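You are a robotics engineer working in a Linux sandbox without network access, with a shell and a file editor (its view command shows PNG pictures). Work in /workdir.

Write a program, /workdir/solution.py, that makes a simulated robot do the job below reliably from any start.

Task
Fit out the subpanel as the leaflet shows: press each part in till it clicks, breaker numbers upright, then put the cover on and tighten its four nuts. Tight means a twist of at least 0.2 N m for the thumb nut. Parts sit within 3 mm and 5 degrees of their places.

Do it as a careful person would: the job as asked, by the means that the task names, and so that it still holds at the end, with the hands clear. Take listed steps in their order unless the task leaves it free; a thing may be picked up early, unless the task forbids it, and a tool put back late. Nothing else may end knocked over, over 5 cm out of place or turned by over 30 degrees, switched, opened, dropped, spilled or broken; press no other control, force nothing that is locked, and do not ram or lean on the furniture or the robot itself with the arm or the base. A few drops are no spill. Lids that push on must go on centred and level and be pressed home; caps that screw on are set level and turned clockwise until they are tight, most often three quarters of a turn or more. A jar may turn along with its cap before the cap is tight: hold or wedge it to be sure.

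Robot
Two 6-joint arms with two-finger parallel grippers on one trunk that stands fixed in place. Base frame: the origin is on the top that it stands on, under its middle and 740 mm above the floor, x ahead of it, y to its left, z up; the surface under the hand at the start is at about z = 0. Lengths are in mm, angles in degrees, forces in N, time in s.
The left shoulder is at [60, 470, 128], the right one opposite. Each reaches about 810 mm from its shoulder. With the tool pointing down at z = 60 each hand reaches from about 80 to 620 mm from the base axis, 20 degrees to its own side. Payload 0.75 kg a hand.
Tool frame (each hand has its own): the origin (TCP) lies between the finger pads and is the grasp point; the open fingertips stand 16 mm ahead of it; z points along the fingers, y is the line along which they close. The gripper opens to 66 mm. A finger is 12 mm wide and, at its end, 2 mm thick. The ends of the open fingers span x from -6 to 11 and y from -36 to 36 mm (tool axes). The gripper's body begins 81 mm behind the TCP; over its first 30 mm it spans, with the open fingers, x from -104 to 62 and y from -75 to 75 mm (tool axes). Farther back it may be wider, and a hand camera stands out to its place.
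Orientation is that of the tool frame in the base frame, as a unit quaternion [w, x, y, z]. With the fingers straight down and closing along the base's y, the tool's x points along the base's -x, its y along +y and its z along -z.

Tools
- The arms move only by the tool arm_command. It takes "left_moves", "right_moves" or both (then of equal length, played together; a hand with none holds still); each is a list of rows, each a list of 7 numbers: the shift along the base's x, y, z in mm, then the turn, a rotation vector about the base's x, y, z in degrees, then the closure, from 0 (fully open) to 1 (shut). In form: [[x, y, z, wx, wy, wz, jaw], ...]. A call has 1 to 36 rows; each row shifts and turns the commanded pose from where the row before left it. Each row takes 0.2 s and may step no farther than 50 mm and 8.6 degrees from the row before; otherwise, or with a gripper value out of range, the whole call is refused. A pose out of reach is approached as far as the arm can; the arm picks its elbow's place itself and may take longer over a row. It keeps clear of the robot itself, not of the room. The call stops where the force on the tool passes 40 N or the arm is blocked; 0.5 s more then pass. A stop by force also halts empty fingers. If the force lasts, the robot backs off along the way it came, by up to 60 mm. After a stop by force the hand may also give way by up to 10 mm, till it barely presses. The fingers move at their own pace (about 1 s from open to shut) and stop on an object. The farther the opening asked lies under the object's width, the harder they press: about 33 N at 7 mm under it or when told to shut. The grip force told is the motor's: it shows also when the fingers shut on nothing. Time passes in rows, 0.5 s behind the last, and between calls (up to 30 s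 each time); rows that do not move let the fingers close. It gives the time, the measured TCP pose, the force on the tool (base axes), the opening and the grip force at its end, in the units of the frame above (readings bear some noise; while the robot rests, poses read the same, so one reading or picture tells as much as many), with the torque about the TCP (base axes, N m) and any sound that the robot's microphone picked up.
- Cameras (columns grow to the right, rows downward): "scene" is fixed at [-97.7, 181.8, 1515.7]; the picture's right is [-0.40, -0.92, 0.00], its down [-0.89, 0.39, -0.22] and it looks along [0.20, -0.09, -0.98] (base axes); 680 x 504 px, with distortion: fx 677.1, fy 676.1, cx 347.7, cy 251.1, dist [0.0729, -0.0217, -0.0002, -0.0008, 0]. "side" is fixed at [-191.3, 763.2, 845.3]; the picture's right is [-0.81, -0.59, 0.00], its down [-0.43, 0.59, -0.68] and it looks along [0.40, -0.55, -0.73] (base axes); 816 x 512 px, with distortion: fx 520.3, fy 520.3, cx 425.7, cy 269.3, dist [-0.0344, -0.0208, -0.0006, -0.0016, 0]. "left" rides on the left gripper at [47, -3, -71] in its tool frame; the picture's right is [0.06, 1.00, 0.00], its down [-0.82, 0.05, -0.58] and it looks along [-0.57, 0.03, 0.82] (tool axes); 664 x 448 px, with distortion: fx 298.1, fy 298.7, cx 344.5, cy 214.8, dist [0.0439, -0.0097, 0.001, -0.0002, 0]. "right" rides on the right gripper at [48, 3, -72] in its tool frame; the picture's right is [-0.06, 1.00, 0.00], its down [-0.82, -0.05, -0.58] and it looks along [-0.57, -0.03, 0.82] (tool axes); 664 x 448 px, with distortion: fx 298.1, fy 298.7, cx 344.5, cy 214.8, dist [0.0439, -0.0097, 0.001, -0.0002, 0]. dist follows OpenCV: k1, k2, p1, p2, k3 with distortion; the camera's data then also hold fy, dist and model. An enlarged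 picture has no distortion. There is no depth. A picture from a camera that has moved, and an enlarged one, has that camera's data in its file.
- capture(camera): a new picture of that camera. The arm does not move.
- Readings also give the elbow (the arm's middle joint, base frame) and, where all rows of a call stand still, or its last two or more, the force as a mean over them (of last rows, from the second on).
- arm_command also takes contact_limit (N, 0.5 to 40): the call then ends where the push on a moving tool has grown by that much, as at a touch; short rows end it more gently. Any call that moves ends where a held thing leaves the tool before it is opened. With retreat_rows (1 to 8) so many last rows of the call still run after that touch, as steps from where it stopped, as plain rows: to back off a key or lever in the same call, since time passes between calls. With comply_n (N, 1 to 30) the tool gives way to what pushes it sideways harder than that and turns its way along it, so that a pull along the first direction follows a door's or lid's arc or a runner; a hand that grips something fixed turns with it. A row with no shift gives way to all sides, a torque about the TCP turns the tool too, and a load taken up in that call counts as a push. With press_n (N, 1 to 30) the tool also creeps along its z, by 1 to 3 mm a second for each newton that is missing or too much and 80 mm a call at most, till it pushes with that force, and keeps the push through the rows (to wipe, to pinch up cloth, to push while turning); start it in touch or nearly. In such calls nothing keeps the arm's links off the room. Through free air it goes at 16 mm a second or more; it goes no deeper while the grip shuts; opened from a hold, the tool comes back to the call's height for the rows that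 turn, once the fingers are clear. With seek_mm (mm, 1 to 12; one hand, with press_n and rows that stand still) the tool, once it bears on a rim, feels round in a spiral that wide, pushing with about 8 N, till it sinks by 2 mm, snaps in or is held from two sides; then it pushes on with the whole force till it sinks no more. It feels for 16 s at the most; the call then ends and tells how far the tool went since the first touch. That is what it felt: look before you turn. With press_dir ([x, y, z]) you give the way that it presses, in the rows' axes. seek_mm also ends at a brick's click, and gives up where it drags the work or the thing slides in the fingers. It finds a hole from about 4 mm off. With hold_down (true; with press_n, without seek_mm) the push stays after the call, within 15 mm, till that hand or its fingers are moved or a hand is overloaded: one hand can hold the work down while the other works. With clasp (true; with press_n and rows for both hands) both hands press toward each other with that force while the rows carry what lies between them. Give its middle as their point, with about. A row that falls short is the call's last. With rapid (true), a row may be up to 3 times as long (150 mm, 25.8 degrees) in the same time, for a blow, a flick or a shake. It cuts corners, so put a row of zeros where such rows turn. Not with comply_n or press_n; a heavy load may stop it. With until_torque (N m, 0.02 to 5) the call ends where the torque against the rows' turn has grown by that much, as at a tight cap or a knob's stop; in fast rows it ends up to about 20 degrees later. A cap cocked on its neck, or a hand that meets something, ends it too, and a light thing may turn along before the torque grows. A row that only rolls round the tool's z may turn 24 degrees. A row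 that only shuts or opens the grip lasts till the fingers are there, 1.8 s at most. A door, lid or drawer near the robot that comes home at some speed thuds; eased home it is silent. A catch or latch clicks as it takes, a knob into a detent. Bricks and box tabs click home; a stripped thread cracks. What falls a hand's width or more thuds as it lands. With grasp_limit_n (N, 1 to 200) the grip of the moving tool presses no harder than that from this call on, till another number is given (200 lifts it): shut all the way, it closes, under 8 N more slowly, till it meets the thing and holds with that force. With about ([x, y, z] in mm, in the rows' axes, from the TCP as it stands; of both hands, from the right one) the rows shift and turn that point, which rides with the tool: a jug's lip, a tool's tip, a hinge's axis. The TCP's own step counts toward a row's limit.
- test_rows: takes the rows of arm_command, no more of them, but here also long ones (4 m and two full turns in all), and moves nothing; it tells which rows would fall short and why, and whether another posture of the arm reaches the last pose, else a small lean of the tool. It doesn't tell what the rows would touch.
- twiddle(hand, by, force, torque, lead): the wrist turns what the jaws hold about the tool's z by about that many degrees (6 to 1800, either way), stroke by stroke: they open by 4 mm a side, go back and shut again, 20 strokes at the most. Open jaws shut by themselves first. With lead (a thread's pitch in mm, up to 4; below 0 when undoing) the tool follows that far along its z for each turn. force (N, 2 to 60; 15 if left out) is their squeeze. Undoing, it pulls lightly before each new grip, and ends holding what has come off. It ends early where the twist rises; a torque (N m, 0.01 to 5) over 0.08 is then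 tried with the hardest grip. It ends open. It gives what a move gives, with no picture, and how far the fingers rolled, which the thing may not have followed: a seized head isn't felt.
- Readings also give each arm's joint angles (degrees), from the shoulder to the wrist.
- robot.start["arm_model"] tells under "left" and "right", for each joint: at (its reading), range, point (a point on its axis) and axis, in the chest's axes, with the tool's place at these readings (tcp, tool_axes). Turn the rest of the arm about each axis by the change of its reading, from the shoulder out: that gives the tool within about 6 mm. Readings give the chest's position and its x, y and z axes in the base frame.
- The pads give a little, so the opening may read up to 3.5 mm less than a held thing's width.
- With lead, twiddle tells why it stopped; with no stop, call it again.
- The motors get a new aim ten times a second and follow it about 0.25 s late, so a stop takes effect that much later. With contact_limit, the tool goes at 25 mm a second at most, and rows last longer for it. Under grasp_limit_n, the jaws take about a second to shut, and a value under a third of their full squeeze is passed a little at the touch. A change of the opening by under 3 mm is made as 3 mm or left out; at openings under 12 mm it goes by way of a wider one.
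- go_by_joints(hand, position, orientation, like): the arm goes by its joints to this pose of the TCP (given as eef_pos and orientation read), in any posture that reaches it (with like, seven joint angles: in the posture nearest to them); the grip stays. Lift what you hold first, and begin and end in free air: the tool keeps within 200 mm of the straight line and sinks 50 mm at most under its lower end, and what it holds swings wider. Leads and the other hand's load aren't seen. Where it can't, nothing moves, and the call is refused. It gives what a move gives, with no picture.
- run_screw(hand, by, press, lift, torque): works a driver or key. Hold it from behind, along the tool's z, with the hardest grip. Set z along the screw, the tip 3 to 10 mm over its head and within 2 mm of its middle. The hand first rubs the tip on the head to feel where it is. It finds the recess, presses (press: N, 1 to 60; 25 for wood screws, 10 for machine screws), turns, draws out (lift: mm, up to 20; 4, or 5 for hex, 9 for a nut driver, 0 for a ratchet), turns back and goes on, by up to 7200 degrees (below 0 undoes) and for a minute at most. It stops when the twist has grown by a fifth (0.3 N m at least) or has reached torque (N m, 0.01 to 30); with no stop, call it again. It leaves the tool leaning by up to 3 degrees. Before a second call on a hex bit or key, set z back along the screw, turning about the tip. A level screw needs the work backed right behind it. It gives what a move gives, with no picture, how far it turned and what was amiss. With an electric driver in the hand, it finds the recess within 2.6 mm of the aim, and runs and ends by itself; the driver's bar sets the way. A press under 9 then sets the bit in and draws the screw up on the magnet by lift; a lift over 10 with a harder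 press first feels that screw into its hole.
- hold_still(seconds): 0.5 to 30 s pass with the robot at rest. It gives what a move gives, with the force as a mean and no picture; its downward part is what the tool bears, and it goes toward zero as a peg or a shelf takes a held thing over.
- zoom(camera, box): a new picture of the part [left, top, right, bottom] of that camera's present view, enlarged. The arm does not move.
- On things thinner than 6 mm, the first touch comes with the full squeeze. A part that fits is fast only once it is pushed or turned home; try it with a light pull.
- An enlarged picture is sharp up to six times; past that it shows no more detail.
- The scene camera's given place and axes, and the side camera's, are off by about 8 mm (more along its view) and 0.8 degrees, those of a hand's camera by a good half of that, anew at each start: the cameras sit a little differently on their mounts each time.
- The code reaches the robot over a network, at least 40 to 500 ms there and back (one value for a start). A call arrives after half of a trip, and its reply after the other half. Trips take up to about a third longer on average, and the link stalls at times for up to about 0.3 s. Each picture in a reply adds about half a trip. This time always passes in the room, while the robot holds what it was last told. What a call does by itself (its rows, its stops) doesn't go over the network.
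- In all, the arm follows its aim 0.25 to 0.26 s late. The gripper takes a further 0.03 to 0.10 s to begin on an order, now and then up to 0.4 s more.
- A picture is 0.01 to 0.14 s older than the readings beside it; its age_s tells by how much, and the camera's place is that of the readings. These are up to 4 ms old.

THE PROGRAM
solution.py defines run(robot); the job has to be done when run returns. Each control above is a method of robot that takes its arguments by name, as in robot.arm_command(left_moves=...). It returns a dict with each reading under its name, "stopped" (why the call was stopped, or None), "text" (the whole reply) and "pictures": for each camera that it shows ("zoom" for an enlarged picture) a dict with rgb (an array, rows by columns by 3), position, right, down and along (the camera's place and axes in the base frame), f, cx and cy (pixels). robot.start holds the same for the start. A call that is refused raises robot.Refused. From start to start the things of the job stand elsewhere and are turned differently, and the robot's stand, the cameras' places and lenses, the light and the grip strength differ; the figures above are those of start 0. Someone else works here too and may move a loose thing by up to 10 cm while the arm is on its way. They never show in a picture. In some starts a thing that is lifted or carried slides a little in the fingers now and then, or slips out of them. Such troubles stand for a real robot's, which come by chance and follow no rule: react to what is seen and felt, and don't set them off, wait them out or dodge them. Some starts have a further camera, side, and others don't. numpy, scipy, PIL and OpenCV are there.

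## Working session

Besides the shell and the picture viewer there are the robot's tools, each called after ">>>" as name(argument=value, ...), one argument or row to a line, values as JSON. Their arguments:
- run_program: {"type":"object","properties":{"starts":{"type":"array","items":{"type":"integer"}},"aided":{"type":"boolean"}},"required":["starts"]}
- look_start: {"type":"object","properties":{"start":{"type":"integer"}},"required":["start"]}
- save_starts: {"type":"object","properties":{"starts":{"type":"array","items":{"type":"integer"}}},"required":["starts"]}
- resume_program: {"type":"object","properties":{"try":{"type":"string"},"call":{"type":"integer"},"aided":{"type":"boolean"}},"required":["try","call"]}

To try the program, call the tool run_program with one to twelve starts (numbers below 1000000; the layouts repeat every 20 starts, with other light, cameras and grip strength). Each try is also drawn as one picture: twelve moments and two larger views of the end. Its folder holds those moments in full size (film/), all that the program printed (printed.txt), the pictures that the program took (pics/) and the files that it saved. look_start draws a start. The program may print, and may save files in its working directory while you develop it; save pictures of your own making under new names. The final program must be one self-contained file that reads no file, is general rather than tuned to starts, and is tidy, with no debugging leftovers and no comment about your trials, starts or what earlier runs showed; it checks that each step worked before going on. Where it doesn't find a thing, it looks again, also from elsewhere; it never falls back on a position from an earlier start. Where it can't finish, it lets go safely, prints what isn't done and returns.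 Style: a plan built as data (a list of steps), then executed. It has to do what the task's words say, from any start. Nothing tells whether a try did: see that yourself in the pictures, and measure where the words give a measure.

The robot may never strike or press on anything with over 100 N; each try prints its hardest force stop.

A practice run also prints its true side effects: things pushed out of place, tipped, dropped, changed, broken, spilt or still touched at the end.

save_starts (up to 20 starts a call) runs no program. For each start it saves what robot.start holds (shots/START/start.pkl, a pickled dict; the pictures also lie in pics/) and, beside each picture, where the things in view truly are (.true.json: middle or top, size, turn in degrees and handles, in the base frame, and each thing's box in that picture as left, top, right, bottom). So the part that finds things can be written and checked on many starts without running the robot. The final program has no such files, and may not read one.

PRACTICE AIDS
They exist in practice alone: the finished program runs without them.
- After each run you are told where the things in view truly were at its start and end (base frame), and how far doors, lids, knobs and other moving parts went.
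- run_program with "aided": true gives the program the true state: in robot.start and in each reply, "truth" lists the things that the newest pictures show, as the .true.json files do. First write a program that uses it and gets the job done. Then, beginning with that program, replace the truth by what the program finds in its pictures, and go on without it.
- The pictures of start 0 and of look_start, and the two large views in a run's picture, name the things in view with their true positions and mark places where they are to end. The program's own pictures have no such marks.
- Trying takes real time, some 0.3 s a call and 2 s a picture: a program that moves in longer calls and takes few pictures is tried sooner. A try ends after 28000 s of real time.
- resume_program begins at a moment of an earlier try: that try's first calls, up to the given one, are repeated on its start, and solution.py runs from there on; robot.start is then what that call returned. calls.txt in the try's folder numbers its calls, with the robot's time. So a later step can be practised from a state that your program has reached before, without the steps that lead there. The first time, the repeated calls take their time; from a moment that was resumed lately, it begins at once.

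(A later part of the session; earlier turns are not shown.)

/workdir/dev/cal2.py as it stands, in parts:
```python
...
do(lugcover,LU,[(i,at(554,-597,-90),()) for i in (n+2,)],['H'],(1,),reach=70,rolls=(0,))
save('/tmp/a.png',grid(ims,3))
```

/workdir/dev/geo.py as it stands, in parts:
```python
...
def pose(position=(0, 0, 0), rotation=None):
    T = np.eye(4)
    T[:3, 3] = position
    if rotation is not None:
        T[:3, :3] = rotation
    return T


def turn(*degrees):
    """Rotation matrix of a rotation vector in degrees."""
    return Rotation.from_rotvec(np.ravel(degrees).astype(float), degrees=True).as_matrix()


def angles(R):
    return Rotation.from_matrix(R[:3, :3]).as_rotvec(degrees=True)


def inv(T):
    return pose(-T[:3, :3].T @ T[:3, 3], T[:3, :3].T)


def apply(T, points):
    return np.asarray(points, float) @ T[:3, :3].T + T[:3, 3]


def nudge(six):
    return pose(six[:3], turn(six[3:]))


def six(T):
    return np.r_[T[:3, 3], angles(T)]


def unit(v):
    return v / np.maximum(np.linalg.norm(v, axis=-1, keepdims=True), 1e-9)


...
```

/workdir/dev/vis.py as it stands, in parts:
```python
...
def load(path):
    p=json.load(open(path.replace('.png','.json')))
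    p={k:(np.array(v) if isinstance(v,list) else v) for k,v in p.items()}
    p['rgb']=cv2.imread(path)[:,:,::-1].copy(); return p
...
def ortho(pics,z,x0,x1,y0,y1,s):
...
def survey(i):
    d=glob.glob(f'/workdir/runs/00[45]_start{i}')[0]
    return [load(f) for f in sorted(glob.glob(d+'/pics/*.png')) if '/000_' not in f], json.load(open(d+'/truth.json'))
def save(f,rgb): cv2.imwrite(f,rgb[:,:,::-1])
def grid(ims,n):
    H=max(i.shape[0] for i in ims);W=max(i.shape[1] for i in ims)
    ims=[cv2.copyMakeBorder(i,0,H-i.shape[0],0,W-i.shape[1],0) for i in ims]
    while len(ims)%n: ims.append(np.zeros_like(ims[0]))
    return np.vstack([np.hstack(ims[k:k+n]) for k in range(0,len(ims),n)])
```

```bash
cd /workdir/dev; cat > cal_kin2.py <<'EOF'
from geo import *
import pickle,sys
from scipy.optimize import least_squares
np.set_printoptions(precision=2,suppress=True,linewidth=200)
IDX=[0,1,3,4,5,6]
def frames(am,q):
    T=pose((0,0,128.)); out=[]
    for k,j in enumerate(IDX):
        a=unit(np.array(am['axis'][j])); p=np.array(am['point'][j])
        out.append((apply(T,p),T[:3,:3]@a))
        R=turn(a*(q[k]-am['at'][j])); T=T@pose(p-R@p,R)
    u,_,v=np.linalg.svd(np.array(am['tool_axes']).T)
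    return T@pose(am['tcp'],u@v),out
def torques(am,q):
    T,ax=frames(am,q)
    masses=[(1,(ax[1][0]+ax[2][0])/2,.8),(2,ax[3][0],.8),(4,(ax[4][0]+T[:3,3])/2,.9)]
    return np.array([sum(m*np.cross((c-p)/1000,[0,0,-9.8])@a for j,c,m in masses if j>=k) for k,(p,a) in enumerate(ax)])
for st in sys.argv[1:]:
    H,out,Tf,am=pickle.load(open(f'kin{st}.pkl','rb')); am=am[H]
    out=[o for o in out if o['sc']>.55]
    e=np.array([six(inv(frames(am,o['q'][IDX])[0])@o['tool']) for o in out]); print(st,H,len(out),'fk-vs-read',e.mean(0),e.std(0))
    for o in out:
        o['q6']=o['q'][IDX]; o['tau']=torques(am,o['q6']); o['F']=frames(am,o['q6'])[0]
    def run(name,use):
        sig=dict(off=[3]*6,sag=[.5]*3,cam=[3,3,3,1,1,1],gain=[.02]*6,base=[1,1,3])
        def unpack(x):
            d={k:np.zeros(len(v)) for k,v in sig.items()}; i=3
            for k in use: d[k]=x[i:i+len(sig[k])]; i+=len(sig[k])
            return d
        def res(x,show=False):
            d=unpack(x); W=pose((x[0],x[1],d['base'][2]),turn(d['base'][0],d['base'][1],x[2])); r=[];E=[]
            for o in out:
                q=o['q6']+d['off']+d['gain']*(o['q6']-[45,10,90,0,80,0]); q[[1,2,4]]+=d['sag']*o['tau'][[1,2,4]]
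                T=frames(am,q)[0]@inv(o['F'])@o['tool']
                err=six(inv(W)@T@nudge(d['cam'])@inv(Tf)@o['T']); E.append(err); r.append(err/[.3,.3,.3,.1,.1,.1])
            if show: print(name,'rms',np.sqrt(np.mean(np.square(E),0)),'W',x[:3],{k:d[k] if k!='gain' else d[k]*100 for k in use})
            return np.r_[np.ravel(r),np.concatenate([d[k]/sig[k] for k in use])]
        P=out[0]['tool']@inv(Tf)@out[0]['T']
        x=np.r_[P[:2,3],0,np.zeros(sum(len(sig[k]) for k in use))]
        res(least_squares(res,x).x,True)
    run('off',['off']); run('off+cam',['off','cam']); run('off+cam+sag',['off','cam','sag']); run('off+cam+gain',['off','cam','gain']);  run('+base',['off','cam','base']); run('all',['off','cam','sag','gain','base'])
EOF
time python cal_kin2.py 21 13 19; grep -h -i "cover" ../runs/009_start{21,13,19}/printed.txt | head
```

```text
21 right 43 fk-vs-read [ 0.01  0.04 -0.09 -0.01 -0.02 -0.01] [0.24 0.19 0.26 0.06 0.06 0.05]
off rms [0.67 0.69 0.28 0.25 0.19 0.07] W [ 333.84 -145.6     0.49] {'off': array([ 0.  , -0.32,  0.43,  1.88,  0.19,  2.  ])}
off+cam rms [0.18 0.22 0.2  0.1  0.1  0.06] W [ 334.25 -145.83    0.48] {'off': array([-0.  , -0.25,  0.47,  1.77,  0.05,  1.56]), 'cam': array([ 0.35, -0.1 , -0.74, -0.23,  0.2 ,  0.45])}
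off+cam+sag rms [0.18 0.21 0.2  0.1  0.1  0.06] W [ 334.17 -145.89    0.48] {'off': array([ 0.  , -0.26,  0.89,  1.77,  0.03,  1.59]), 'cam': array([ 0.35, -0.09, -0.79, -0.23,  0.2 ,  0.43]), 'sag': array([-0.  , -0.1 ,  0.02])}
off+cam+gain rms [0.18 0.22 0.19 0.1  0.1  0.06] W [ 333.78 -146.28    0.49] {'off': array([-0.  , -0.39,  0.58,  1.77,  0.06,  1.54]), 'cam': array([ 0.34, -0.09, -0.38, -0.23,  0.2 ,  0.46]), 'gain': array([ 0.18,  0.11, -0.08, -0.04, -0.18, -0.01])}
+base rms [0.16 0.21 0.17 0.1  0.1  0.06] W [ 334.49 -146.35    0.46] {'off': array([ 0.  , -0.06,  0.55,  1.67, -0.1 ,  1.59]), 'cam': array([ 0.34, -0.08, -0.38, -0.23,  0.2 ,  0.46]), 'base': array([-0.17,  0.02, -2.26])}
all rms [0.16 0.22 0.15 0.1  0.1  0.06] W [ 333.98 -146.87    0.49] {'off': array([-0.  ,  0.37,  0.55,  1.67, -0.02,  1.55]), 'cam': array([ 0.34, -0.08, -0.26, -0.23,  0.2 ,  0.48]), 'sag': array([-0.09,  0.02, -0.2 ]), 'gain': array([ 0.21,  0.77, -0.24, -0.07, -0.47, -0.01]), 'base': array([-0.2 ,  0.05, -1.87])}
13 left 41 fk-vs-read [-0.01 -0.01  0.02 -0.   -0.01  0.01] [0.22 0.22 0.28 0.06 0.06 0.06]
off rms [0.29 0.42 0.41 0.12 0.12 0.06] W [334.95 146.25  -0.38] {'off': array([ 0.  , -0.4 ,  0.42,  1.71, -0.1 ,  3.62])}
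off+cam rms [0.25 0.38 0.4  0.12 0.1  0.06] W [334.85 146.48  -0.38] {'off': array([ 0.  , -0.36,  0.49,  1.7 , -0.17,  3.35]), 'cam': array([ 0.34,  0.12, -0.63,  0.06, -0.05, -0.27])}
off+cam+sag rms [0.31 0.3  0.39 0.12 0.1  0.06] W [335.37 145.86  -0.4 ] {'off': array([-0.  ,  0.03, -0.19,  1.71, -0.13,  3.26]), 'cam': array([ 0.34,  0.13, -0.68,  0.06, -0.05, -0.34]), 'sag': array([-0.04,  0.12, -0.13])}
off+cam+gain rms [0.31 0.3  0.39 0.12 0.1  0.06] W [334.88 146.28  -0.4 ] {'off': array([ 0.  , -0.36,  0.36,  1.71, -0.04,  3.28]), 'cam': array([ 0.34,  0.11,  0.06,  0.06, -0.05, -0.32]), 'gain': array([ 0.13, -0.27, -0.04, -0.34, -0.08,  0.02])}
+base rms [0.18 0.16 0.17 0.08 0.08 0.05] W [337.1  146.99  -0.42] {'off': array([-0.  , -0.62,  0.43,  1.34, -0.2 ,  3.22]), 'cam': array([ 0.36,  0.04,  0.06,  0.03, -0.06, -0.44]), 'base': array([ 0.05, -0.57,  1.42])}
all rms [0.17 0.16 0.14 0.08 0.07 0.05] W [336.84 147.35  -0.43] {'off': array([ 0.  , -0.89,  0.36,  1.32, -0.26,  3.15]), 'cam': array([ 0.37,  0.04,  0.74,  0.03, -0.06, -0.51]), 'sag': array([0.04, 0.05, 0.19]), 'gain': array([ 0.12, -0.48, -0.11, -0.14,  0.06,  0.03]), 'base': array([ 0.1 , -0.54,  0.14])}
19 left 43 fk-vs-read [ 0.02 -0.    0.05 -0.01 -0.    0.02] [0.2  0.25 0.3  0.05 0.07 0.06]
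off rms [0.29 0.27 0.24 0.12 0.21 0.06] W [341.42 150.42   0.09] {'off': array([-0.  ,  0.05, -0.  , -0.15, -0.41, -2.65])}
off+cam rms [0.19 0.15 0.18 0.09 0.09 0.06] W [341.34 150.61   0.12] {'off': array([-0.  ,  0.13, -0.01, -0.18, -0.4 , -2.47]), 'cam': array([ 0.47, -0.  , -0.56,  0.13, -0.19,  0.14])}
off+cam+sag rms [0.18 0.15 0.18 0.09 0.09 0.06] W [341.21 150.76   0.13] {'off': array([-0.  ,  0.09, -0.02, -0.18, -0.45, -2.47]), 'cam': array([ 0.47, -0.01, -0.77,  0.13, -0.19,  0.14]), 'sag': array([ 0.  ,  0.02, -0.18])}
off+cam+gain rms [0.18 0.15 0.18 0.08 0.09 0.06] W [340.7  151.24   0.13] {'off': array([ 0.  , -0.04,  0.15, -0.18, -0.38, -2.44]), 'cam': array([ 0.48, -0.01, -0.16,  0.13, -0.19,  0.15]), 'gain': array([ 0.19,  0.23,  0.01, -0.21,  0.01,  0.04])}
+base rms [0.18 0.15 0.16 0.09 0.09 0.06] W [341.63 150.63   0.11] {'off': array([ 0.  ,  0.11,  0.06, -0.22, -0.51, -2.42]), 'cam': array([ 0.47, -0.02, -0.03,  0.12, -0.19,  0.19]), 'base': array([-0.01, -0.08, -0.72])}
all rms [0.17 0.15 0.16 0.08 0.09 0.06] W [341.11 151.23   0.13] {'off': array([ 0.  , -0.01, -0.05, -0.23, -0.47, -2.39]), 'cam': array([ 0.48, -0.02,  0.34,  0.13, -0.19,  0.2 ]), 'sag': array([ 0.01,  0.05, -0.13]), 'gain': array([ 0.14,  0.06,  0.  , -0.25, -0.12,  0.04]), 'base': array([ 0.06, -0.03, -1.27])}
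real	0m30.447s
user	0m30.494s
sys	0m0.064s
```

```bash
cd /workdir/dev
cat > kin.py <<'EOF'
from geo import *
class Chain:
    def __init__(self, model, chest):
        self.real = [j for j, axis in enumerate(model["axis"]) if np.any(axis)]
        self.axes = unit(np.array(model["axis"])[self.real])
        self.points = np.array(model["point"])[self.real]
        self.rest, self.range = np.array(model["at"])[self.real], np.array(model["range"])[self.real]
        u, _, v = np.linalg.svd(np.array(model["tool_axes"]).T)
        self.chest, self.tool = chest, pose(model["tcp"], u @ v)

    def forward(self, q):
        T, axes, points = self.chest, [], []
        turns = Rotation.from_rotvec(self.axes * (q - self.rest)[:, None], degrees=True).as_matrix()
        for axis, point, R in zip(self.axes, self.points, turns):
            axes.append(T[:3, :3] @ axis)
            points.append(apply(T, point))
            T = T @ pose(point - R @ point, R)
        T = T @ self.tool
        return T, np.c_[np.radians(np.cross(axes, T[:3, 3] - np.array(points))), axes].T

    def solve(self, goal, q):
        for _ in range(30):
            T, J = self.forward(q)
            miss = gap(T, goal)
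            if np.abs(miss).max() < 1e-3: break
            step = np.linalg.solve(J.T @ J + 1e-3 * np.eye(6), J.T @ miss)
            q = q + step * min(1, 20 / np.abs(step).max())
        return q
def gap(A,B): return np.r_[B[:3,3]-A[:3,3], angles(B[:3,:3]@A[:3,:3].T)]
def readpose(r,h):
    w,x,y,z=r[h+'_orientation']; return pose(r[h+'_eef_pos'],Rotation.from_quat([x,y,z,w]).as_matrix())
def readq(c,r,h):
    q=np.array(r[h+'_joint angles'])[c.real]; T,J=c.forward(q); w=1/np.array([.05,.05,.05,.04,.04,.04])
    A=np.vstack([J*w[:,None],np.eye(6)/.03]); return q+np.linalg.lstsq(A,np.r_[gap(T,readpose(r,h))*w,np.zeros(6)],rcond=None)[0]
EOF
cat > ../solution.py <<'EOF'
import sys; sys.path.insert(0,'/workdir/dev')
from kin import *
import pickle
DOWN=np.diag([-1.,1,-1])
def run(robot):
    r=robot.start; log=[]; H=('left','right')
    chest=pose(r['chest position'],np.array(r['chest axes']).T)
    C={h:Chain(r['arm_model'][h],chest) for h in H}
    qc={}; Tc={}
    def rec(r,tag):
        log.append(dict(tag=tag,t=r['time_s'],text=r['text'],**{h:dict(qc=qc[h].copy(),q=readq(C[h],r,h),F=np.r_[r.get(h+'_mean force',r[h+'_force']),r[h+'_moment']]) for h in H if h in qc}))
    rng=np.random.default_rng(0)
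    for P in ([330,470,250],[500,200,180]):
        for h in H:
            Tc[h]=pose(np.array(P)*(1,1 if h=='left' else -1,1),DOWN)
            qc[h]=C[h].solve(Tc[h],readq(C[h],r,h))
            r=robot.go_by_joints(hand=h,position=Tc[h][:3,3].tolist(),orientation=[0,0,1,0]); rec(r,'gbj')
        q0={h:qc[h].copy() for h in H}
        def move(d,n,tag):
            rows={}
            for h in H:
                q=q0[h]+d; T=C[h].forward(q)[0]; g=gap(Tc[h],T); Tc[h]=T; qc[h]=q
                rows[h+'_moves']=[[*map(float,g/n),0.]]*n
            r=robot.arm_command(**rows); rec(r,tag)
        for v in [2,2.2,2.4,2.5,2.6,2.2,1.8,1.6,1.4,1.2,1.0,0.5,0,-.1,-.2]:
            move(np.ones(6)*v,1,'ramp')
        for s in (.5,1,2,4): rec(robot.hold_still(seconds=s),'hold')
        for i in range(20):
            move(rng.uniform(-1,1,6)*(6 if i<10 else 2),[2,3,5][i%3],'rand')
            if i%4==0: rec(robot.hold_still(seconds=1),'hold')
    pickle.dump((log,C),open('log.pkl','wb'))
EOF
```

```text
(no output)
```

>>> run_program(
  starts=[0,13],
)

```text
start 0: the program crashed; ended at 51 s after 34 calls; force stops 0; side effects: none; picture: runs/010_start0/film.png
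truly, at the start (base frame, mm): panel cover middle [297.0, 490.0, 13.0], turned -90.0 degrees; cable bushing middle [503.0, -80.0, 11.0], turned -121.0 degrees; cable bushing middle [361.0, -99.0, 11.0], turned -86.0 degrees; cable bushing middle [444.0, -204.0, 11.0], turned -82.0 degrees; neutral bar middle [180.0, -375.0, 13.0], turned 20.0 degrees; ground bar middle [294.0, -378.0, 13.0], turned -28.0 degrees; lug cover middle [497.0, -261.0, 12.0], turned -84.0 degrees; lug cover middle [439.0, -294.0, 12.0], turned -85.0 degrees; double breaker middle [318.0, -277.0, 35.0], turned -88.0 degrees; red breaker middle [94.0, -226.0, 35.0], turned -56.0 degrees; blue breaker middle [331.0, -182.0, 35.0], turned -100.0 degrees; yellow breaker middle [154.0, -110.0, 35.0], turned -84.0 degrees; red breaker middle [209.0, -271.0, 35.0], turned -71.0 degrees; red breaker middle [195.0, -182.0, 35.0], turned -119.0 degrees; blue breaker middle [282.0, -114.0, 35.0], turned -90.0 degrees; thumb nut middle [459.0, 332.0, 8.0], turned -85.0 degrees
truly, at the end (base frame, mm): panel cover middle [297.0, 490.0, 13.0], turned -90.0 degrees; cable bushing middle [503.0, -80.0, 11.0], turned -121.0 degrees; cable bushing middle [361.0, -99.0, 11.0], turned -86.0 degrees; cable bushing middle [444.0, -204.0, 11.0], turned -82.0 degrees; neutral bar middle [180.0, -375.0, 13.0], turned 20.0 degrees; ground bar middle [294.0, -378.0, 13.0], turned -28.0 degrees; lug cover middle [497.0, -261.0, 12.0], turned -84.0 degrees; lug cover middle [439.0, -294.0, 12.0], turned -85.0 degrees; double breaker middle [318.0, -277.0, 35.0], turned -88.0 degrees; red breaker middle [94.0, -226.0, 35.0], turned -56.0 degrees; blue breaker middle [331.0, -182.0, 35.0], turned -100.0 degrees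; yellow breaker middle [154.0, -110.0, 35.0], turned -84.0 degrees; red breaker middle [209.0, -271.0, 35.0], turned -71.0 degrees; red breaker middle [195.0, -182.0, 35.0], turned -119.0 degrees; blue breaker middle [282.0, -114.0, 35.0], turned -90.0 degrees; thumb nut middle [459.0, 332.0, 8.0], turned -85.0 degrees
Traceback (most recent call last):
  File "solution.py", line 29, in run
    move(rng.uniform(-1,1,6)*(6 if i<10 else 2),[2,3,5][i%3],'rand')
    ~~~~^^^^^^^^^^^^^^^^^^^^^^^^^^^^^^^^^^^^^^^^^^^^^^^^^^^^^^^^^^^^
  File "solution.py", line 24, in move
    r=robot.arm_command(**rows); rec(r,tag)
Refused: row 1 steps farther than a row can; nothing moved

start 13: the program crashed; ended at 41 s after 34 calls; force stops 0; side effects: none; picture: runs/010_start13/film.png
truly, at the start (base frame, mm): panel cover middle [306.0, 506.0, 13.0], turned -85.0 degrees; cable bushing middle [499.0, -16.0, 11.0], turned -84.0 degrees; cable bushing middle [476.0, -78.0, 11.0], turned -57.0 degrees; cable bushing middle [554.0, -136.0, 11.0], turned -112.0 degrees; neutral bar middle [136.0, -267.0, 13.0], turned -1.0 degrees; ground bar middle [241.0, -266.0, 13.0], turned -37.0 degrees; lug cover middle [525.0, -190.0, 12.0], turned -60.0 degrees; lug cover middle [385.0, -323.0, 12.0], turned -90.0 degrees; double breaker middle [368.0, -214.0, 35.0], turned -98.0 degrees; red breaker middle [133.0, -117.0, 35.0], turned -73.0 degrees; blue breaker middle [349.0, -121.0, 35.0], turned -119.0 degrees; yellow breaker middle [226.0, -45.0, 35.0], turned -117.0 degrees; red breaker middle [263.0, -193.0, 35.0], turned -88.0 degrees; red breaker middle [232.0, -124.0, 35.0], turned -102.0 degrees; blue breaker middle [353.0, -51.0, 35.0], turned -86.0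 degrees; thumb nut middle [502.0, 368.0, 8.0], turned -95.0 degrees
truly, at the end (base frame, mm): panel cover middle [306.0, 506.0, 13.0], turned -85.0 degrees; cable bushing middle [499.0, -16.0, 11.0], turned -84.0 degrees; cable bushing middle [476.0, -78.0, 11.0], turned -57.0 degrees; cable bushing middle [554.0, -136.0, 11.0], turned -112.0 degrees; neutral bar middle [136.0, -267.0, 13.0], turned -1.0 degrees; ground bar middle [241.0, -266.0, 13.0], turned -37.0 degrees; lug cover middle [525.0, -190.0, 12.0], turned -60.0 degrees; lug cover middle [385.0, -323.0, 12.0], turned -90.0 degrees; double breaker middle [368.0, -214.0, 35.0], turned -98.0 degrees; red breaker middle [133.0, -117.0, 35.0], turned -73.0 degrees; blue breaker middle [349.0, -121.0, 35.0], turned -119.0 degrees; yellow breaker middle [226.0, -45.0, 35.0], turned -117.0 degrees; red breaker middle [263.0, -193.0, 35.0], turned -88.0 degrees; red breaker middle [232.0, -124.0, 35.0], turned -102.0 degrees; blue breaker middle [353.0, -51.0, 35.0], turned -86.0 degrees; thumb nut middle [502.0, 368.0, 8.0], turned -95.0 degrees
Traceback (most recent call last):
  File "solution.py", line 29, in run
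    move(rng.uniform(-1,1,6)*(6 if i<10 else 2),[2,3,5][i%3],'rand')
    ~~~~^^^^^^^^^^^^^^^^^^^^^^^^^^^^^^^^^^^^^^^^^^^^^^^^^^^^^^^^^^^^
  File "solution.py", line 24, in move
    r=robot.arm_command(**rows); rec(r,tag)
Refused: row 1 steps farther than a row can; nothing moved
```

```bash
cd /workdir; sed -i 's/\[2,3,5\]\[i%3\]/[2,3,5][i%3]+(2 if i<11 else 0)/' solution.py
```

```text
(no output)
```

>>> run_program(
  starts=[0,13],
)

```text
start 0: the program ran to its end; ended at 151 s after 92 calls; force stops 0; side effects: none; picture: runs/011_start0/film.png
truly, at the start (base frame, mm): panel cover middle [297.0, 490.0, 13.0], turned -90.0 degrees; cable bushing middle [503.0, -80.0, 11.0], turned -121.0 degrees; cable bushing middle [361.0, -99.0, 11.0], turned -86.0 degrees; cable bushing middle [444.0, -204.0, 11.0], turned -82.0 degrees; neutral bar middle [180.0, -375.0, 13.0], turned 20.0 degrees; ground bar middle [294.0, -378.0, 13.0], turned -28.0 degrees; lug cover middle [497.0, -261.0, 12.0], turned -84.0 degrees; lug cover middle [439.0, -294.0, 12.0], turned -85.0 degrees; double breaker middle [318.0, -277.0, 35.0], turned -88.0 degrees; red breaker middle [94.0, -226.0, 35.0], turned -56.0 degrees; blue breaker middle [331.0, -182.0, 35.0], turned -100.0 degrees; yellow breaker middle [154.0, -110.0, 35.0], turned -84.0 degrees; red breaker middle [209.0, -271.0, 35.0], turned -71.0 degrees; red breaker middle [195.0, -182.0, 35.0], turned -119.0 degrees; blue breaker middle [282.0, -114.0, 35.0], turned -90.0 degrees; thumb nut middle [459.0, 332.0, 8.0], turned -85.0 degrees
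truly, at the end (base frame, mm): panel cover middle [297.0, 490.0, 13.0], turned -90.0 degrees; cable bushing middle [503.0, -80.0, 11.0], turned -121.0 degrees; cable bushing middle [361.0, -99.0, 11.0], turned -86.0 degrees; cable bushing middle [444.0, -204.0, 11.0], turned -82.0 degrees; neutral bar middle [180.0, -375.0, 13.0], turned 20.0 degrees; ground bar middle [294.0, -378.0, 13.0], turned -28.0 degrees; lug cover middle [497.0, -261.0, 12.0], turned -84.0 degrees; lug cover middle [439.0, -294.0, 12.0], turned -85.0 degrees; double breaker middle [318.0, -277.0, 35.0], turned -88.0 degrees; red breaker middle [94.0, -226.0, 35.0], turned -56.0 degrees; blue breaker middle [331.0, -182.0, 35.0], turned -100.0 degrees; yellow breaker middle [154.0, -110.0, 35.0], turned -84.0 degrees; red breaker middle [209.0, -271.0, 35.0], turned -71.0 degrees; red breaker middle [195.0, -182.0, 35.0], turned -119.0 degrees; blue breaker middle [282.0, -114.0, 35.0], turned -90.0 degrees; thumb nut middle [459.0, 332.0, 8.0], turned -85.0 degrees

start 13: the program ran to its end; ended at 124 s after 92 calls; force stops 0; side effects: none; picture: runs/011_start13/film.png
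truly, at the start (base frame, mm): panel cover middle [306.0, 506.0, 13.0], turned -85.0 degrees; cable bushing middle [499.0, -16.0, 11.0], turned -84.0 degrees; cable bushing middle [476.0, -78.0, 11.0], turned -57.0 degrees; cable bushing middle [554.0, -136.0, 11.0], turned -112.0 degrees; neutral bar middle [136.0, -267.0, 13.0], turned -1.0 degrees; ground bar middle [241.0, -266.0, 13.0], turned -37.0 degrees; lug cover middle [525.0, -190.0, 12.0], turned -60.0 degrees; lug cover middle [385.0, -323.0, 12.0], turned -90.0 degrees; double breaker middle [368.0, -214.0, 35.0], turned -98.0 degrees; red breaker middle [133.0, -117.0, 35.0], turned -73.0 degrees; blue breaker middle [349.0, -121.0, 35.0], turned -119.0 degrees; yellow breaker middle [226.0, -45.0, 35.0], turned -117.0 degrees; red breaker middle [263.0, -193.0, 35.0], turned -88.0 degrees; red breaker middle [232.0, -124.0, 35.0], turned -102.0 degrees; blue breaker middle [353.0, -51.0, 35.0], turned -86.0 degrees; thumb nut middle [502.0, 368.0, 8.0], turned -95.0 degrees
truly, at the end (base frame, mm): panel cover middle [306.0, 506.0, 13.0], turned -85.0 degrees; cable bushing middle [499.0, -16.0, 11.0], turned -84.0 degrees; cable bushing middle [476.0, -78.0, 11.0], turned -57.0 degrees; cable bushing middle [554.0, -136.0, 11.0], turned -112.0 degrees; neutral bar middle [136.0, -267.0, 13.0], turned -1.0 degrees; ground bar middle [241.0, -266.0, 13.0], turned -37.0 degrees; lug cover middle [525.0, -190.0, 12.0], turned -60.0 degrees; lug cover middle [385.0, -323.0, 12.0], turned -90.0 degrees; double breaker middle [368.0, -214.0, 35.0], turned -98.0 degrees; red breaker middle [133.0, -117.0, 35.0], turned -73.0 degrees; blue breaker middle [349.0, -121.0, 35.0], turned -119.0 degrees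; yellow breaker middle [226.0, -45.0, 35.0], turned -117.0 degrees; red breaker middle [263.0, -193.0, 35.0], turned -88.0 degrees; red breaker middle [232.0, -124.0, 35.0], turned -102.0 degrees; blue breaker middle [353.0, -51.0, 35.0], turned -86.0 degrees; thumb nut middle [502.0, 368.0, 8.0], turned -95.0 degrees
```

```bash
cd /workdir/dev; cat > /tmp/a.py <<'EOF'
import sys; sys.path.insert(0,'/workdir/dev')
from kin import *
import pickle
np.set_printoptions(precision=2,suppress=True,linewidth=200,sign=' ',floatmode='fixed')
log,C=pickle.load(open('/workdir/runs/011_start0/log.pkl','rb'))
h='right'; prev=None
for e in log[1:62]:
    a=e[h]; J=C[h].forward(a['q'])[1]; tau=J.T@np.r_[a['F'][:3]/1000*57.3,a['F'][3:]]
    print(e['tag'],e['t'],'dq',a['q']-(prev if prev is not None else a['q']),'lead',a['qc']-a['q'],'tau',tau); prev=a['q']
print(log[0]['text'][:300])
EOF
python /tmp/a.py
```

```text
gbj 4.0 dq [ 0.00  0.00  0.00  0.00  0.00  0.00] lead [-0.22 -1.03  0.08 -0.09 -0.31 -0.26] tau [ 0.04 -0.18 -0.83  0.05 -0.37  0.04]
ramp 5.1 dq [ 1.79  1.01  2.02  1.59  1.67  1.71] lead [-0.01 -0.04  0.06  0.33  0.02  0.03] tau [ 0.11  0.08 -0.20  0.06 -0.22 -0.02]
ramp 6.3 dq [ 0.15  0.44  0.19  0.16  0.27  0.29] lead [ 0.04 -0.27  0.07  0.36 -0.06 -0.06] tau [ 0.25 -0.37 -0.53  0.18 -0.05  0.00]
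ramp 7.5 dq [ 0.02  0.13  0.32  0.55  0.03  0.01] lead [ 0.22 -0.20 -0.05  0.01  0.11  0.13] tau [ 0.01 -0.47 -0.34  0.06  0.07  0.05]
ramp 8.6 dq [ 0.02  0.06  0.03 -0.03  0.10  0.01] lead [ 0.29 -0.16  0.02  0.14  0.11  0.22] tau [ 0.08 -0.29 -0.09  0.09  0.11 -0.03]
ramp 9.8 dq [ 0.26  0.00  0.30  0.03  0.07  0.35] lead [ 0.14 -0.07 -0.17  0.21  0.14 -0.02] tau [-0.01 -0.01  0.06 -0.02  0.08 -0.01]
ramp 10.8 dq [ 0.04  0.22 -0.01 -0.21 -0.17  0.05] lead [-0.31 -0.68 -0.56  0.02 -0.10 -0.48] tau [-0.16  0.10  0.12 -0.08  0.02  0.03]
ramp 12.0 dq [-0.47 -0.35 -0.04 -0.29 -0.60 -0.39] lead [-0.24 -0.73 -0.92 -0.09  0.10 -0.49] tau [ 0.18  0.36  0.07  0.11 -0.20  0.02]
ramp 13.0 dq [-0.02  0.06 -0.16 -0.29 -0.02 -0.01] lead [-0.42 -0.99 -0.96  0.00 -0.08 -0.68] tau [ 0.12  0.28  0.38  0.11  0.08  0.04]
ramp 14.1 dq [-0.28 -0.22 -0.26 -0.14 -0.42 -0.33] lead [-0.34 -0.97 -0.91 -0.06  0.14 -0.54] tau [ 0.14  0.46  0.14  0.14 -0.24 -0.00]
ramp 15.2 dq [-0.33 -0.31 -0.10 -0.04 -0.07 -0.37] lead [-0.20 -0.86 -1.01 -0.22  0.01 -0.37] tau [ 0.15  0.31  0.04  0.12 -0.13  0.02]
ramp 16.2 dq [-0.15 -0.04 -0.36 -0.26 -0.03 -0.12] lead [-0.25 -1.01 -0.85 -0.17 -0.16 -0.45] tau [-0.04  0.33  0.45 -0.01  0.06  0.04]
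ramp 17.3 dq [-0.46 -0.76 -0.33 -0.51 -0.55 -0.45] lead [-0.29 -0.76 -1.02 -0.16 -0.11 -0.50] tau [ 0.02  0.05  0.05  0.03  0.02 -0.02]
ramp 18.4 dq [-0.48 -0.32 -0.59 -0.68 -0.45 -0.55] lead [-0.30 -0.94 -0.93  0.02 -0.16 -0.45] tau [-0.17 -0.00 -0.07 -0.08 -0.01  0.09]
ramp 19.5 dq [-0.19 -0.19 -0.06  0.00 -0.14 -0.20] lead [-0.21 -0.84 -0.97 -0.08 -0.12 -0.36] tau [ 0.24  0.41  0.38  0.21 -0.04 -0.00]
ramp 20.6 dq [-0.01 -0.06 -0.30 -0.22 -0.05 -0.01] lead [-0.30 -0.88 -0.77  0.04 -0.16 -0.45] tau [-0.15  0.05  0.15 -0.06  0.06  0.01]
hold 21.9 dq [ 0.00 -0.00 -0.03 -0.00  0.00 -0.00] lead [-0.30 -0.88 -0.73  0.04 -0.17 -0.45] tau [ 0.01  0.25  0.18 -0.00  0.00  0.01]
hold 23.7 dq [-0.01 -0.01 -0.04  0.01  0.01  0.04] lead [-0.29 -0.87 -0.69  0.03 -0.17 -0.49] tau [ 0.03  0.21  0.12  0.08 -0.05  0.01]
hold 26.6 dq [ 0.03  0.02 -0.03 -0.02 -0.02  0.01] lead [-0.32 -0.89 -0.66  0.05 -0.15 -0.50] tau [-0.01  0.17  0.08  0.02 -0.06  0.02]
hold 31.4 dq [ 0.02 -0.03 -0.06 -0.05 -0.02  0.00] lead [-0.34 -0.86 -0.60  0.11 -0.14 -0.50] tau [-0.04  0.07 -0.03  0.01 -0.10  0.03]
rand 33.0 dq [ 0.91 -2.62 -4.81 -5.08  3.81  4.14] lead [ 0.60 -0.80 -1.10 -0.41  0.01  0.51] tau [ 0.17  0.47  0.63  0.18  0.08 -0.02]
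hold 34.9 dq [ 0.00 -0.02 -0.15 -0.00  0.03 -0.00] lead [ 0.59 -0.78 -0.95 -0.41 -0.02  0.51] tau [-0.05  0.19  0.23 -0.01 -0.04 -0.02]
rand 36.7 dq [ 0.15  4.69  5.19 10.32 -0.03 -9.80] lead [ 0.09  0.04 -0.11  0.29  0.04 -0.61] tau [ 0.07 -0.04 -0.20  0.01 -0.08  0.01]
rand 39.0 dq [ 2.99 -7.52  2.42 -8.67  0.33  5.82] lead [ 0.10 -0.79 -0.30 -0.15  0.27  0.03] tau [-0.02  0.37 -0.34 -0.02 -0.46 -0.04]
rand 40.6 dq [-6.11  3.87 -7.32 -0.79 -1.99  1.31] lead [-0.48  0.01 -1.39  0.02 -0.05 -0.01] tau [-0.08  0.10  0.27 -0.07  0.08 -0.01]
rand 42.5 dq [ 3.26 -0.04 10.44  9.91  0.14  0.19] lead [ 0.05 -0.42 -0.21  0.39 -0.01 -0.16] tau [-0.03 -0.04 -0.29 -0.04 -0.17 -0.01]
hold 44.3 dq [ 0.13 -0.00  0.12  0.08 -0.08  0.00] lead [-0.08 -0.42 -0.33  0.31  0.07 -0.17] tau [-0.09 -0.06 -0.40 -0.06 -0.17  0.01]
rand 46.6 dq [ 0.67  0.01 -9.55 -2.79 -1.77 -3.91] lead [ 0.12 -0.37 -1.12 -0.01 -0.08 -0.34] tau [-0.36  0.27  0.32 -0.24  0.02  0.00]
rand 48.2 dq [-2.05  5.73  8.38 -4.22  0.61 -0.27] lead [-0.26 -0.09  0.09 -0.16 -0.13  0.07] tau [-0.07 -0.14  0.07 -0.06  0.20 -0.01]
rand 50.1 dq [ 0.80 -5.70 -5.60  5.93 -3.91  3.60] lead [ 0.24 -1.01 -0.82  0.30 -0.36  0.08] tau [ 0.31  0.24  0.33  0.17  0.04 -0.05]
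rand 52.3 dq [-5.54  5.29  3.79 -7.38  7.10 -6.44] lead [-0.35 -0.36  0.13 -0.13  0.33 -0.25] tau [-0.01 -0.39 -0.24 -0.02  0.11  0.03]
hold 54.2 dq [-0.02  0.12  0.06 -0.06  0.03  0.03] lead [-0.32 -0.48  0.07 -0.07  0.30 -0.28] tau [ 0.04 -0.20 -0.23  0.03 -0.02 -0.00]
rand 55.8 dq [ 2.90 -7.60 -3.14  6.25 -7.22 -0.02] lead [-0.20 -1.07 -0.83  0.36 -0.23 -0.35] tau [ 0.09  0.02  0.02  0.05  0.02 -0.01]
rand 57.7 dq [ 1.48  1.99 -0.71 -2.89  2.06  5.52] lead [-0.10 -0.06 -1.16  0.01  0.14  0.19] tau [ 0.23  0.23  0.86  0.20  0.41 -0.04]
rand 59.5 dq [-0.55  3.13 -0.03 -1.83  1.45  0.88] lead [-0.37 -0.22 -0.03 -0.05  0.01  0.33] tau [-0.09  0.06 -0.06 -0.08 -0.15 -0.02]
rand 61.0 dq [ 0.47  0.12  0.53  1.11  0.13  0.51] lead [ 0.13 -0.29 -0.02  0.11 -0.15  0.10] tau [-0.06 -0.31 -0.33 -0.04  0.00 -0.02]
hold 62.8 dq [ 0.01  0.01  0.05  0.01 -0.00  0.01] lead [ 0.12 -0.30 -0.07  0.10 -0.14  0.09] tau [-0.09 -0.12 -0.21 -0.09 -0.04 -0.02]
rand 64.3 dq [ 2.06 -1.09  0.83  0.26 -0.24 -0.42] lead [ 0.10 -1.19  0.12  0.14 -0.27 -0.33] tau [-0.07 -0.02 -0.49 -0.02 -0.26  0.06]
rand 66.1 dq [-1.43  0.18  0.22  1.56 -1.79 -0.28] lead [-0.61 -0.28 -0.28  0.32 -0.14 -0.27] tau [ 0.08 -0.16 -0.18  0.07  0.03  0.00]
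rand 67.4 dq [ 1.43  0.90 -2.04  0.05  3.07  0.48] lead [ 0.01 -0.24 -1.02 -0.01  0.26  0.16] tau [-0.15  0.06  0.26 -0.13  0.09 -0.00]
rand 68.8 dq [-2.69  0.03  2.59 -0.07 -1.69 -2.30] lead [-0.42 -0.25 -0.11 -0.11 -0.05 -0.45] tau [-0.04 -0.20 -0.31  0.02 -0.01  0.04]
hold 70.6 dq [-0.01  0.03  0.04 -0.01 -0.02 -0.00] lead [-0.40 -0.28 -0.15 -0.10 -0.04 -0.44] tau [-0.00 -0.18 -0.23  0.06  0.02  0.03]
rand 72.5 dq [ 2.09 -0.03 -1.48 -1.21 -0.19  2.23] lead [ 0.12 -0.44 -1.17 -0.02  0.00  0.12] tau [-0.04  0.44  0.81 -0.02  0.21 -0.04]
rand 73.7 dq [-2.66 -0.37  0.34 -1.67  1.02 -3.24] lead [-0.27 -0.83 -0.12 -0.39  0.09 -0.31] tau [ 0.00  0.03 -0.53  0.05 -0.36  0.02]
rand 75.3 dq [ 2.65 -0.56  0.79 -0.33  0.79  0.25] lead [-0.05 -1.15  0.35  0.09 -0.21 -0.35] tau [-0.04 -0.16 -0.54 -0.06 -0.28 -0.06]
gbj 77.4 dq [ 0.08 -0.04  0.06 -0.03 -0.00  0.05] lead [-0.13 -1.11  0.28  0.12 -0.21 -0.40] tau [ 0.19 -0.25 -0.62  0.13 -0.20 -0.01]
gbj 79.6 dq [ 30.37  50.48 -55.45   1.83   2.27  32.47] lead [ 0.01 -0.50 -1.04  0.06  0.08  0.41] tau [ 0.21  0.51  0.94  0.07  0.65 -0.06]
ramp 80.6 dq [ 1.89  2.16  0.46  2.03  2.26  1.93] lead [ 0.12 -0.66  0.49  0.02 -0.17  0.48] tau [-0.02 -0.08 -0.07 -0.05 -0.04 -0.01]
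ramp 81.7 dq [ 0.10  0.10  0.52  0.07  0.04  0.73] lead [ 0.22 -0.57  0.17  0.15 -0.02 -0.05] tau [-0.06 -0.29 -0.36 -0.05 -0.20  0.01]
ramp 82.7 dq [ 0.10  0.03  0.74  0.19 -0.15  0.06] lead [ 0.32 -0.39 -0.37  0.16  0.33  0.08] tau [-0.22 -0.43 -0.14 -0.09  0.11 -0.01]
ramp 83.8 dq [ 0.01  0.14  0.05  0.19  0.23  0.01] lead [ 0.41 -0.43 -0.31  0.07  0.20  0.17] tau [-0.01 -0.38 -0.07 -0.01  0.14  0.02]
ramp 84.8 dq [ 0.04  0.17  0.05  0.09  0.04 -0.03] lead [ 0.47 -0.50 -0.26  0.07  0.25  0.30] tau [-0.66  0.12  0.19 -0.30  0.11 -0.06]
ramp 85.9 dq [-0.00  0.10 -0.16 -0.29  0.24  0.03] lead [ 0.07 -1.00 -0.50 -0.04 -0.39 -0.13] tau [ 0.41  0.54  0.77  0.21  0.45 -0.03]
ramp 87.0 dq [-0.01 -0.00 -0.52 -0.46 -0.43 -0.02] lead [-0.32 -1.40 -0.38  0.03 -0.36 -0.51] tau [ 0.03  0.63  0.54  0.04  0.18  0.03]
ramp 88.0 dq [-0.15 -0.01 -0.21 -0.25 -0.11 -0.12] lead [-0.38 -1.59 -0.37  0.08 -0.45 -0.59] tau [-0.30  0.21  0.53 -0.08  0.41  0.00]
ramp 89.0 dq [-0.45 -0.05 -0.24  0.03 -0.36 -0.34] lead [-0.13 -1.75 -0.33 -0.15 -0.29 -0.46] tau [ 0.12  0.38 -0.13  0.05 -0.36  0.02]
ramp 90.2 dq [-0.07  0.00 -0.21 -0.21 -0.51 -0.46] lead [-0.26 -1.95 -0.32 -0.14  0.02 -0.20] tau [ 0.31  0.38 -0.23  0.14 -0.44 -0.00]
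ramp 91.4 dq [-0.23 -0.05 -0.74 -0.17  0.38 -0.28] lead [-0.23 -2.10  0.22 -0.17 -0.56 -0.12] tau [ 0.08 -0.23 -0.53  0.07 -0.39  0.04]
ramp 92.5 dq [-0.46 -0.11 -0.01 -0.69 -0.52 -0.51] lead [-0.27 -2.49 -0.28  0.02 -0.54 -0.11] tau [ 0.19  0.21 -0.13  0.11 -0.28  0.07]
ramp 93.6 dq [-0.58 -0.98 -0.03 -0.40 -0.93 -0.46] lead [-0.19 -2.01 -0.74 -0.09 -0.11 -0.15] tau [ 0.12  0.20 -0.24  0.08 -0.35 -0.00]
ramp 94.6 dq [-0.04 -0.18 -0.05 -0.13 -0.25 -0.13] lead [-0.25 -1.93 -0.80 -0.05  0.05 -0.13] tau [ 0.07  0.02 -0.54  0.04 -0.55  0.03]
time_s: 1.9
left_eef_pos: [331.5, 468.7, 245.4]
left_orientation: [-0.01, 0.001, 1.0, 0.0]
left_force: [1.6, -0.6, 0.4]
left_moment: [-0.03, 0.0, 0.03]
left_grip_width: 66.0
left_grip_force: 0.0
left_joint angles: [0.3, -15.8, 0.0, 103.4, 0.0, 93.5, 0.1]
left_elbow: [36.1, 470.1, 432.9]
right_eef_po
```

```bash
cd /workdir/dev
cat > /tmp/a.py <<'EOF'
import sys; sys.path.insert(0,'/workdir/dev')
from vis import *
ims=[]
for i in range(20):
    pics,t=survey(i); 
    o=ortho(pics,0,380,800,-450,500,.5) if False else ortho(pics,0,0,800,-650,650,.3)
    cv2.putText(o,str(i),(5,20),0,.7,(255,0,0),2); ims.append(o)
save('/tmp/a.png',grid(ims,4))
EOF
python /tmp/a.py; ls ../shots/0 ../shots/0/pics ../runs/004_start0/pics
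```

```text
../runs/004_start0/pics:
000_left.json
000_left.png
000_right.json
000_right.png
000_scene.json
000_scene.png
000_side.json
000_side.png
005_scene.json
005_scene.png
006_zoom.json
006_zoom.png
007_zoom.json
007_zoom.png
008_zoom.json
008_zoom.png
009_zoom.json
009_zoom.png
010_zoom.json
010_zoom.png
011_zoom.json
011_zoom.png
012_zoom.json
012_zoom.png
013_zoom.json
013_zoom.png
014_zoom.json
014_zoom.png

../shots/0:
pics
start.pkl

../shots/0/pics:
000_left.json
000_left.png
000_left.true.json
000_right.json
000_right.png
000_right.true.json
000_scene.json
000_scene.png
000_scene.true.json
000_side.json
000_side.png
000_side.true.json
```

View /tmp/a.png

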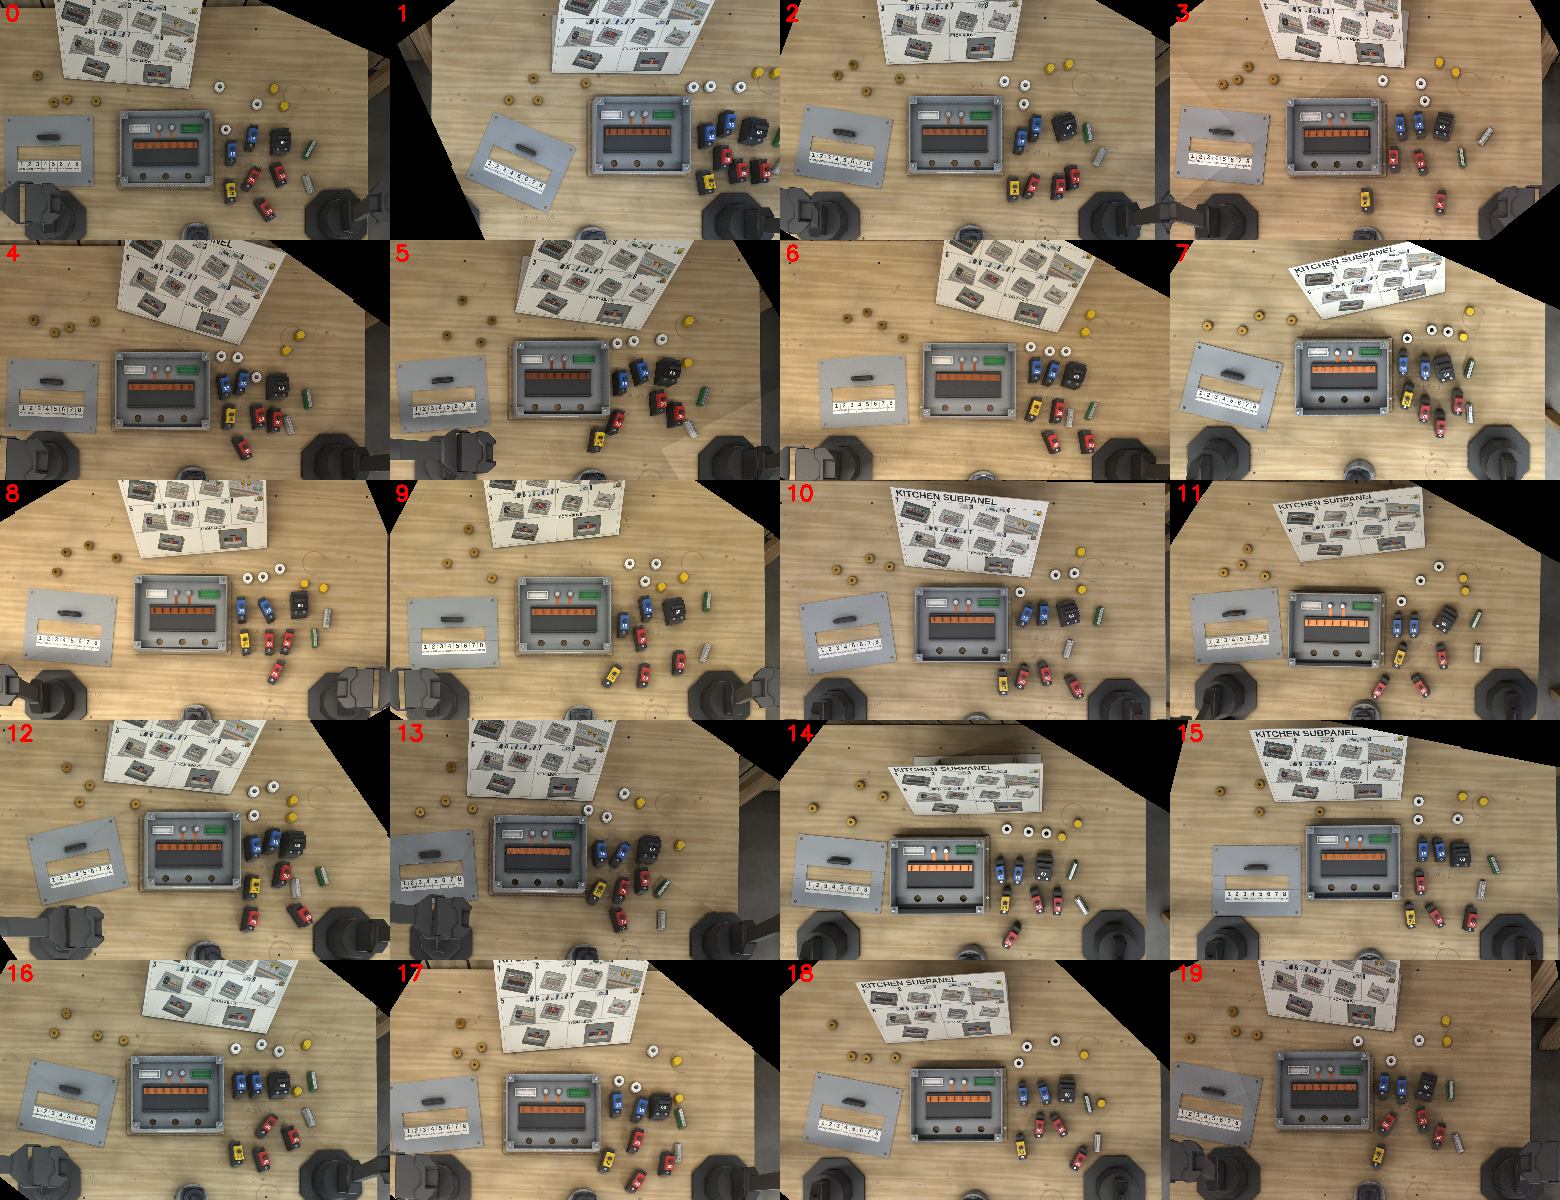

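```bash
cd /workdir/dev; cat > /tmp/a.py <<'EOF'
import sys; sys.path.insert(0,'/workdir/dev')
from vis import *
ims=[]
for i in (0,14,5):
    a=survey(i)[0][0]; b=load(f'../shots/{i}/pics/000_side.png')
    ims+=[a['rgb'],b['rgb']]
save('/tmp/a.png',grid(ims,2))
EOF
python /tmp/a.py
```

```text
(no output)
```

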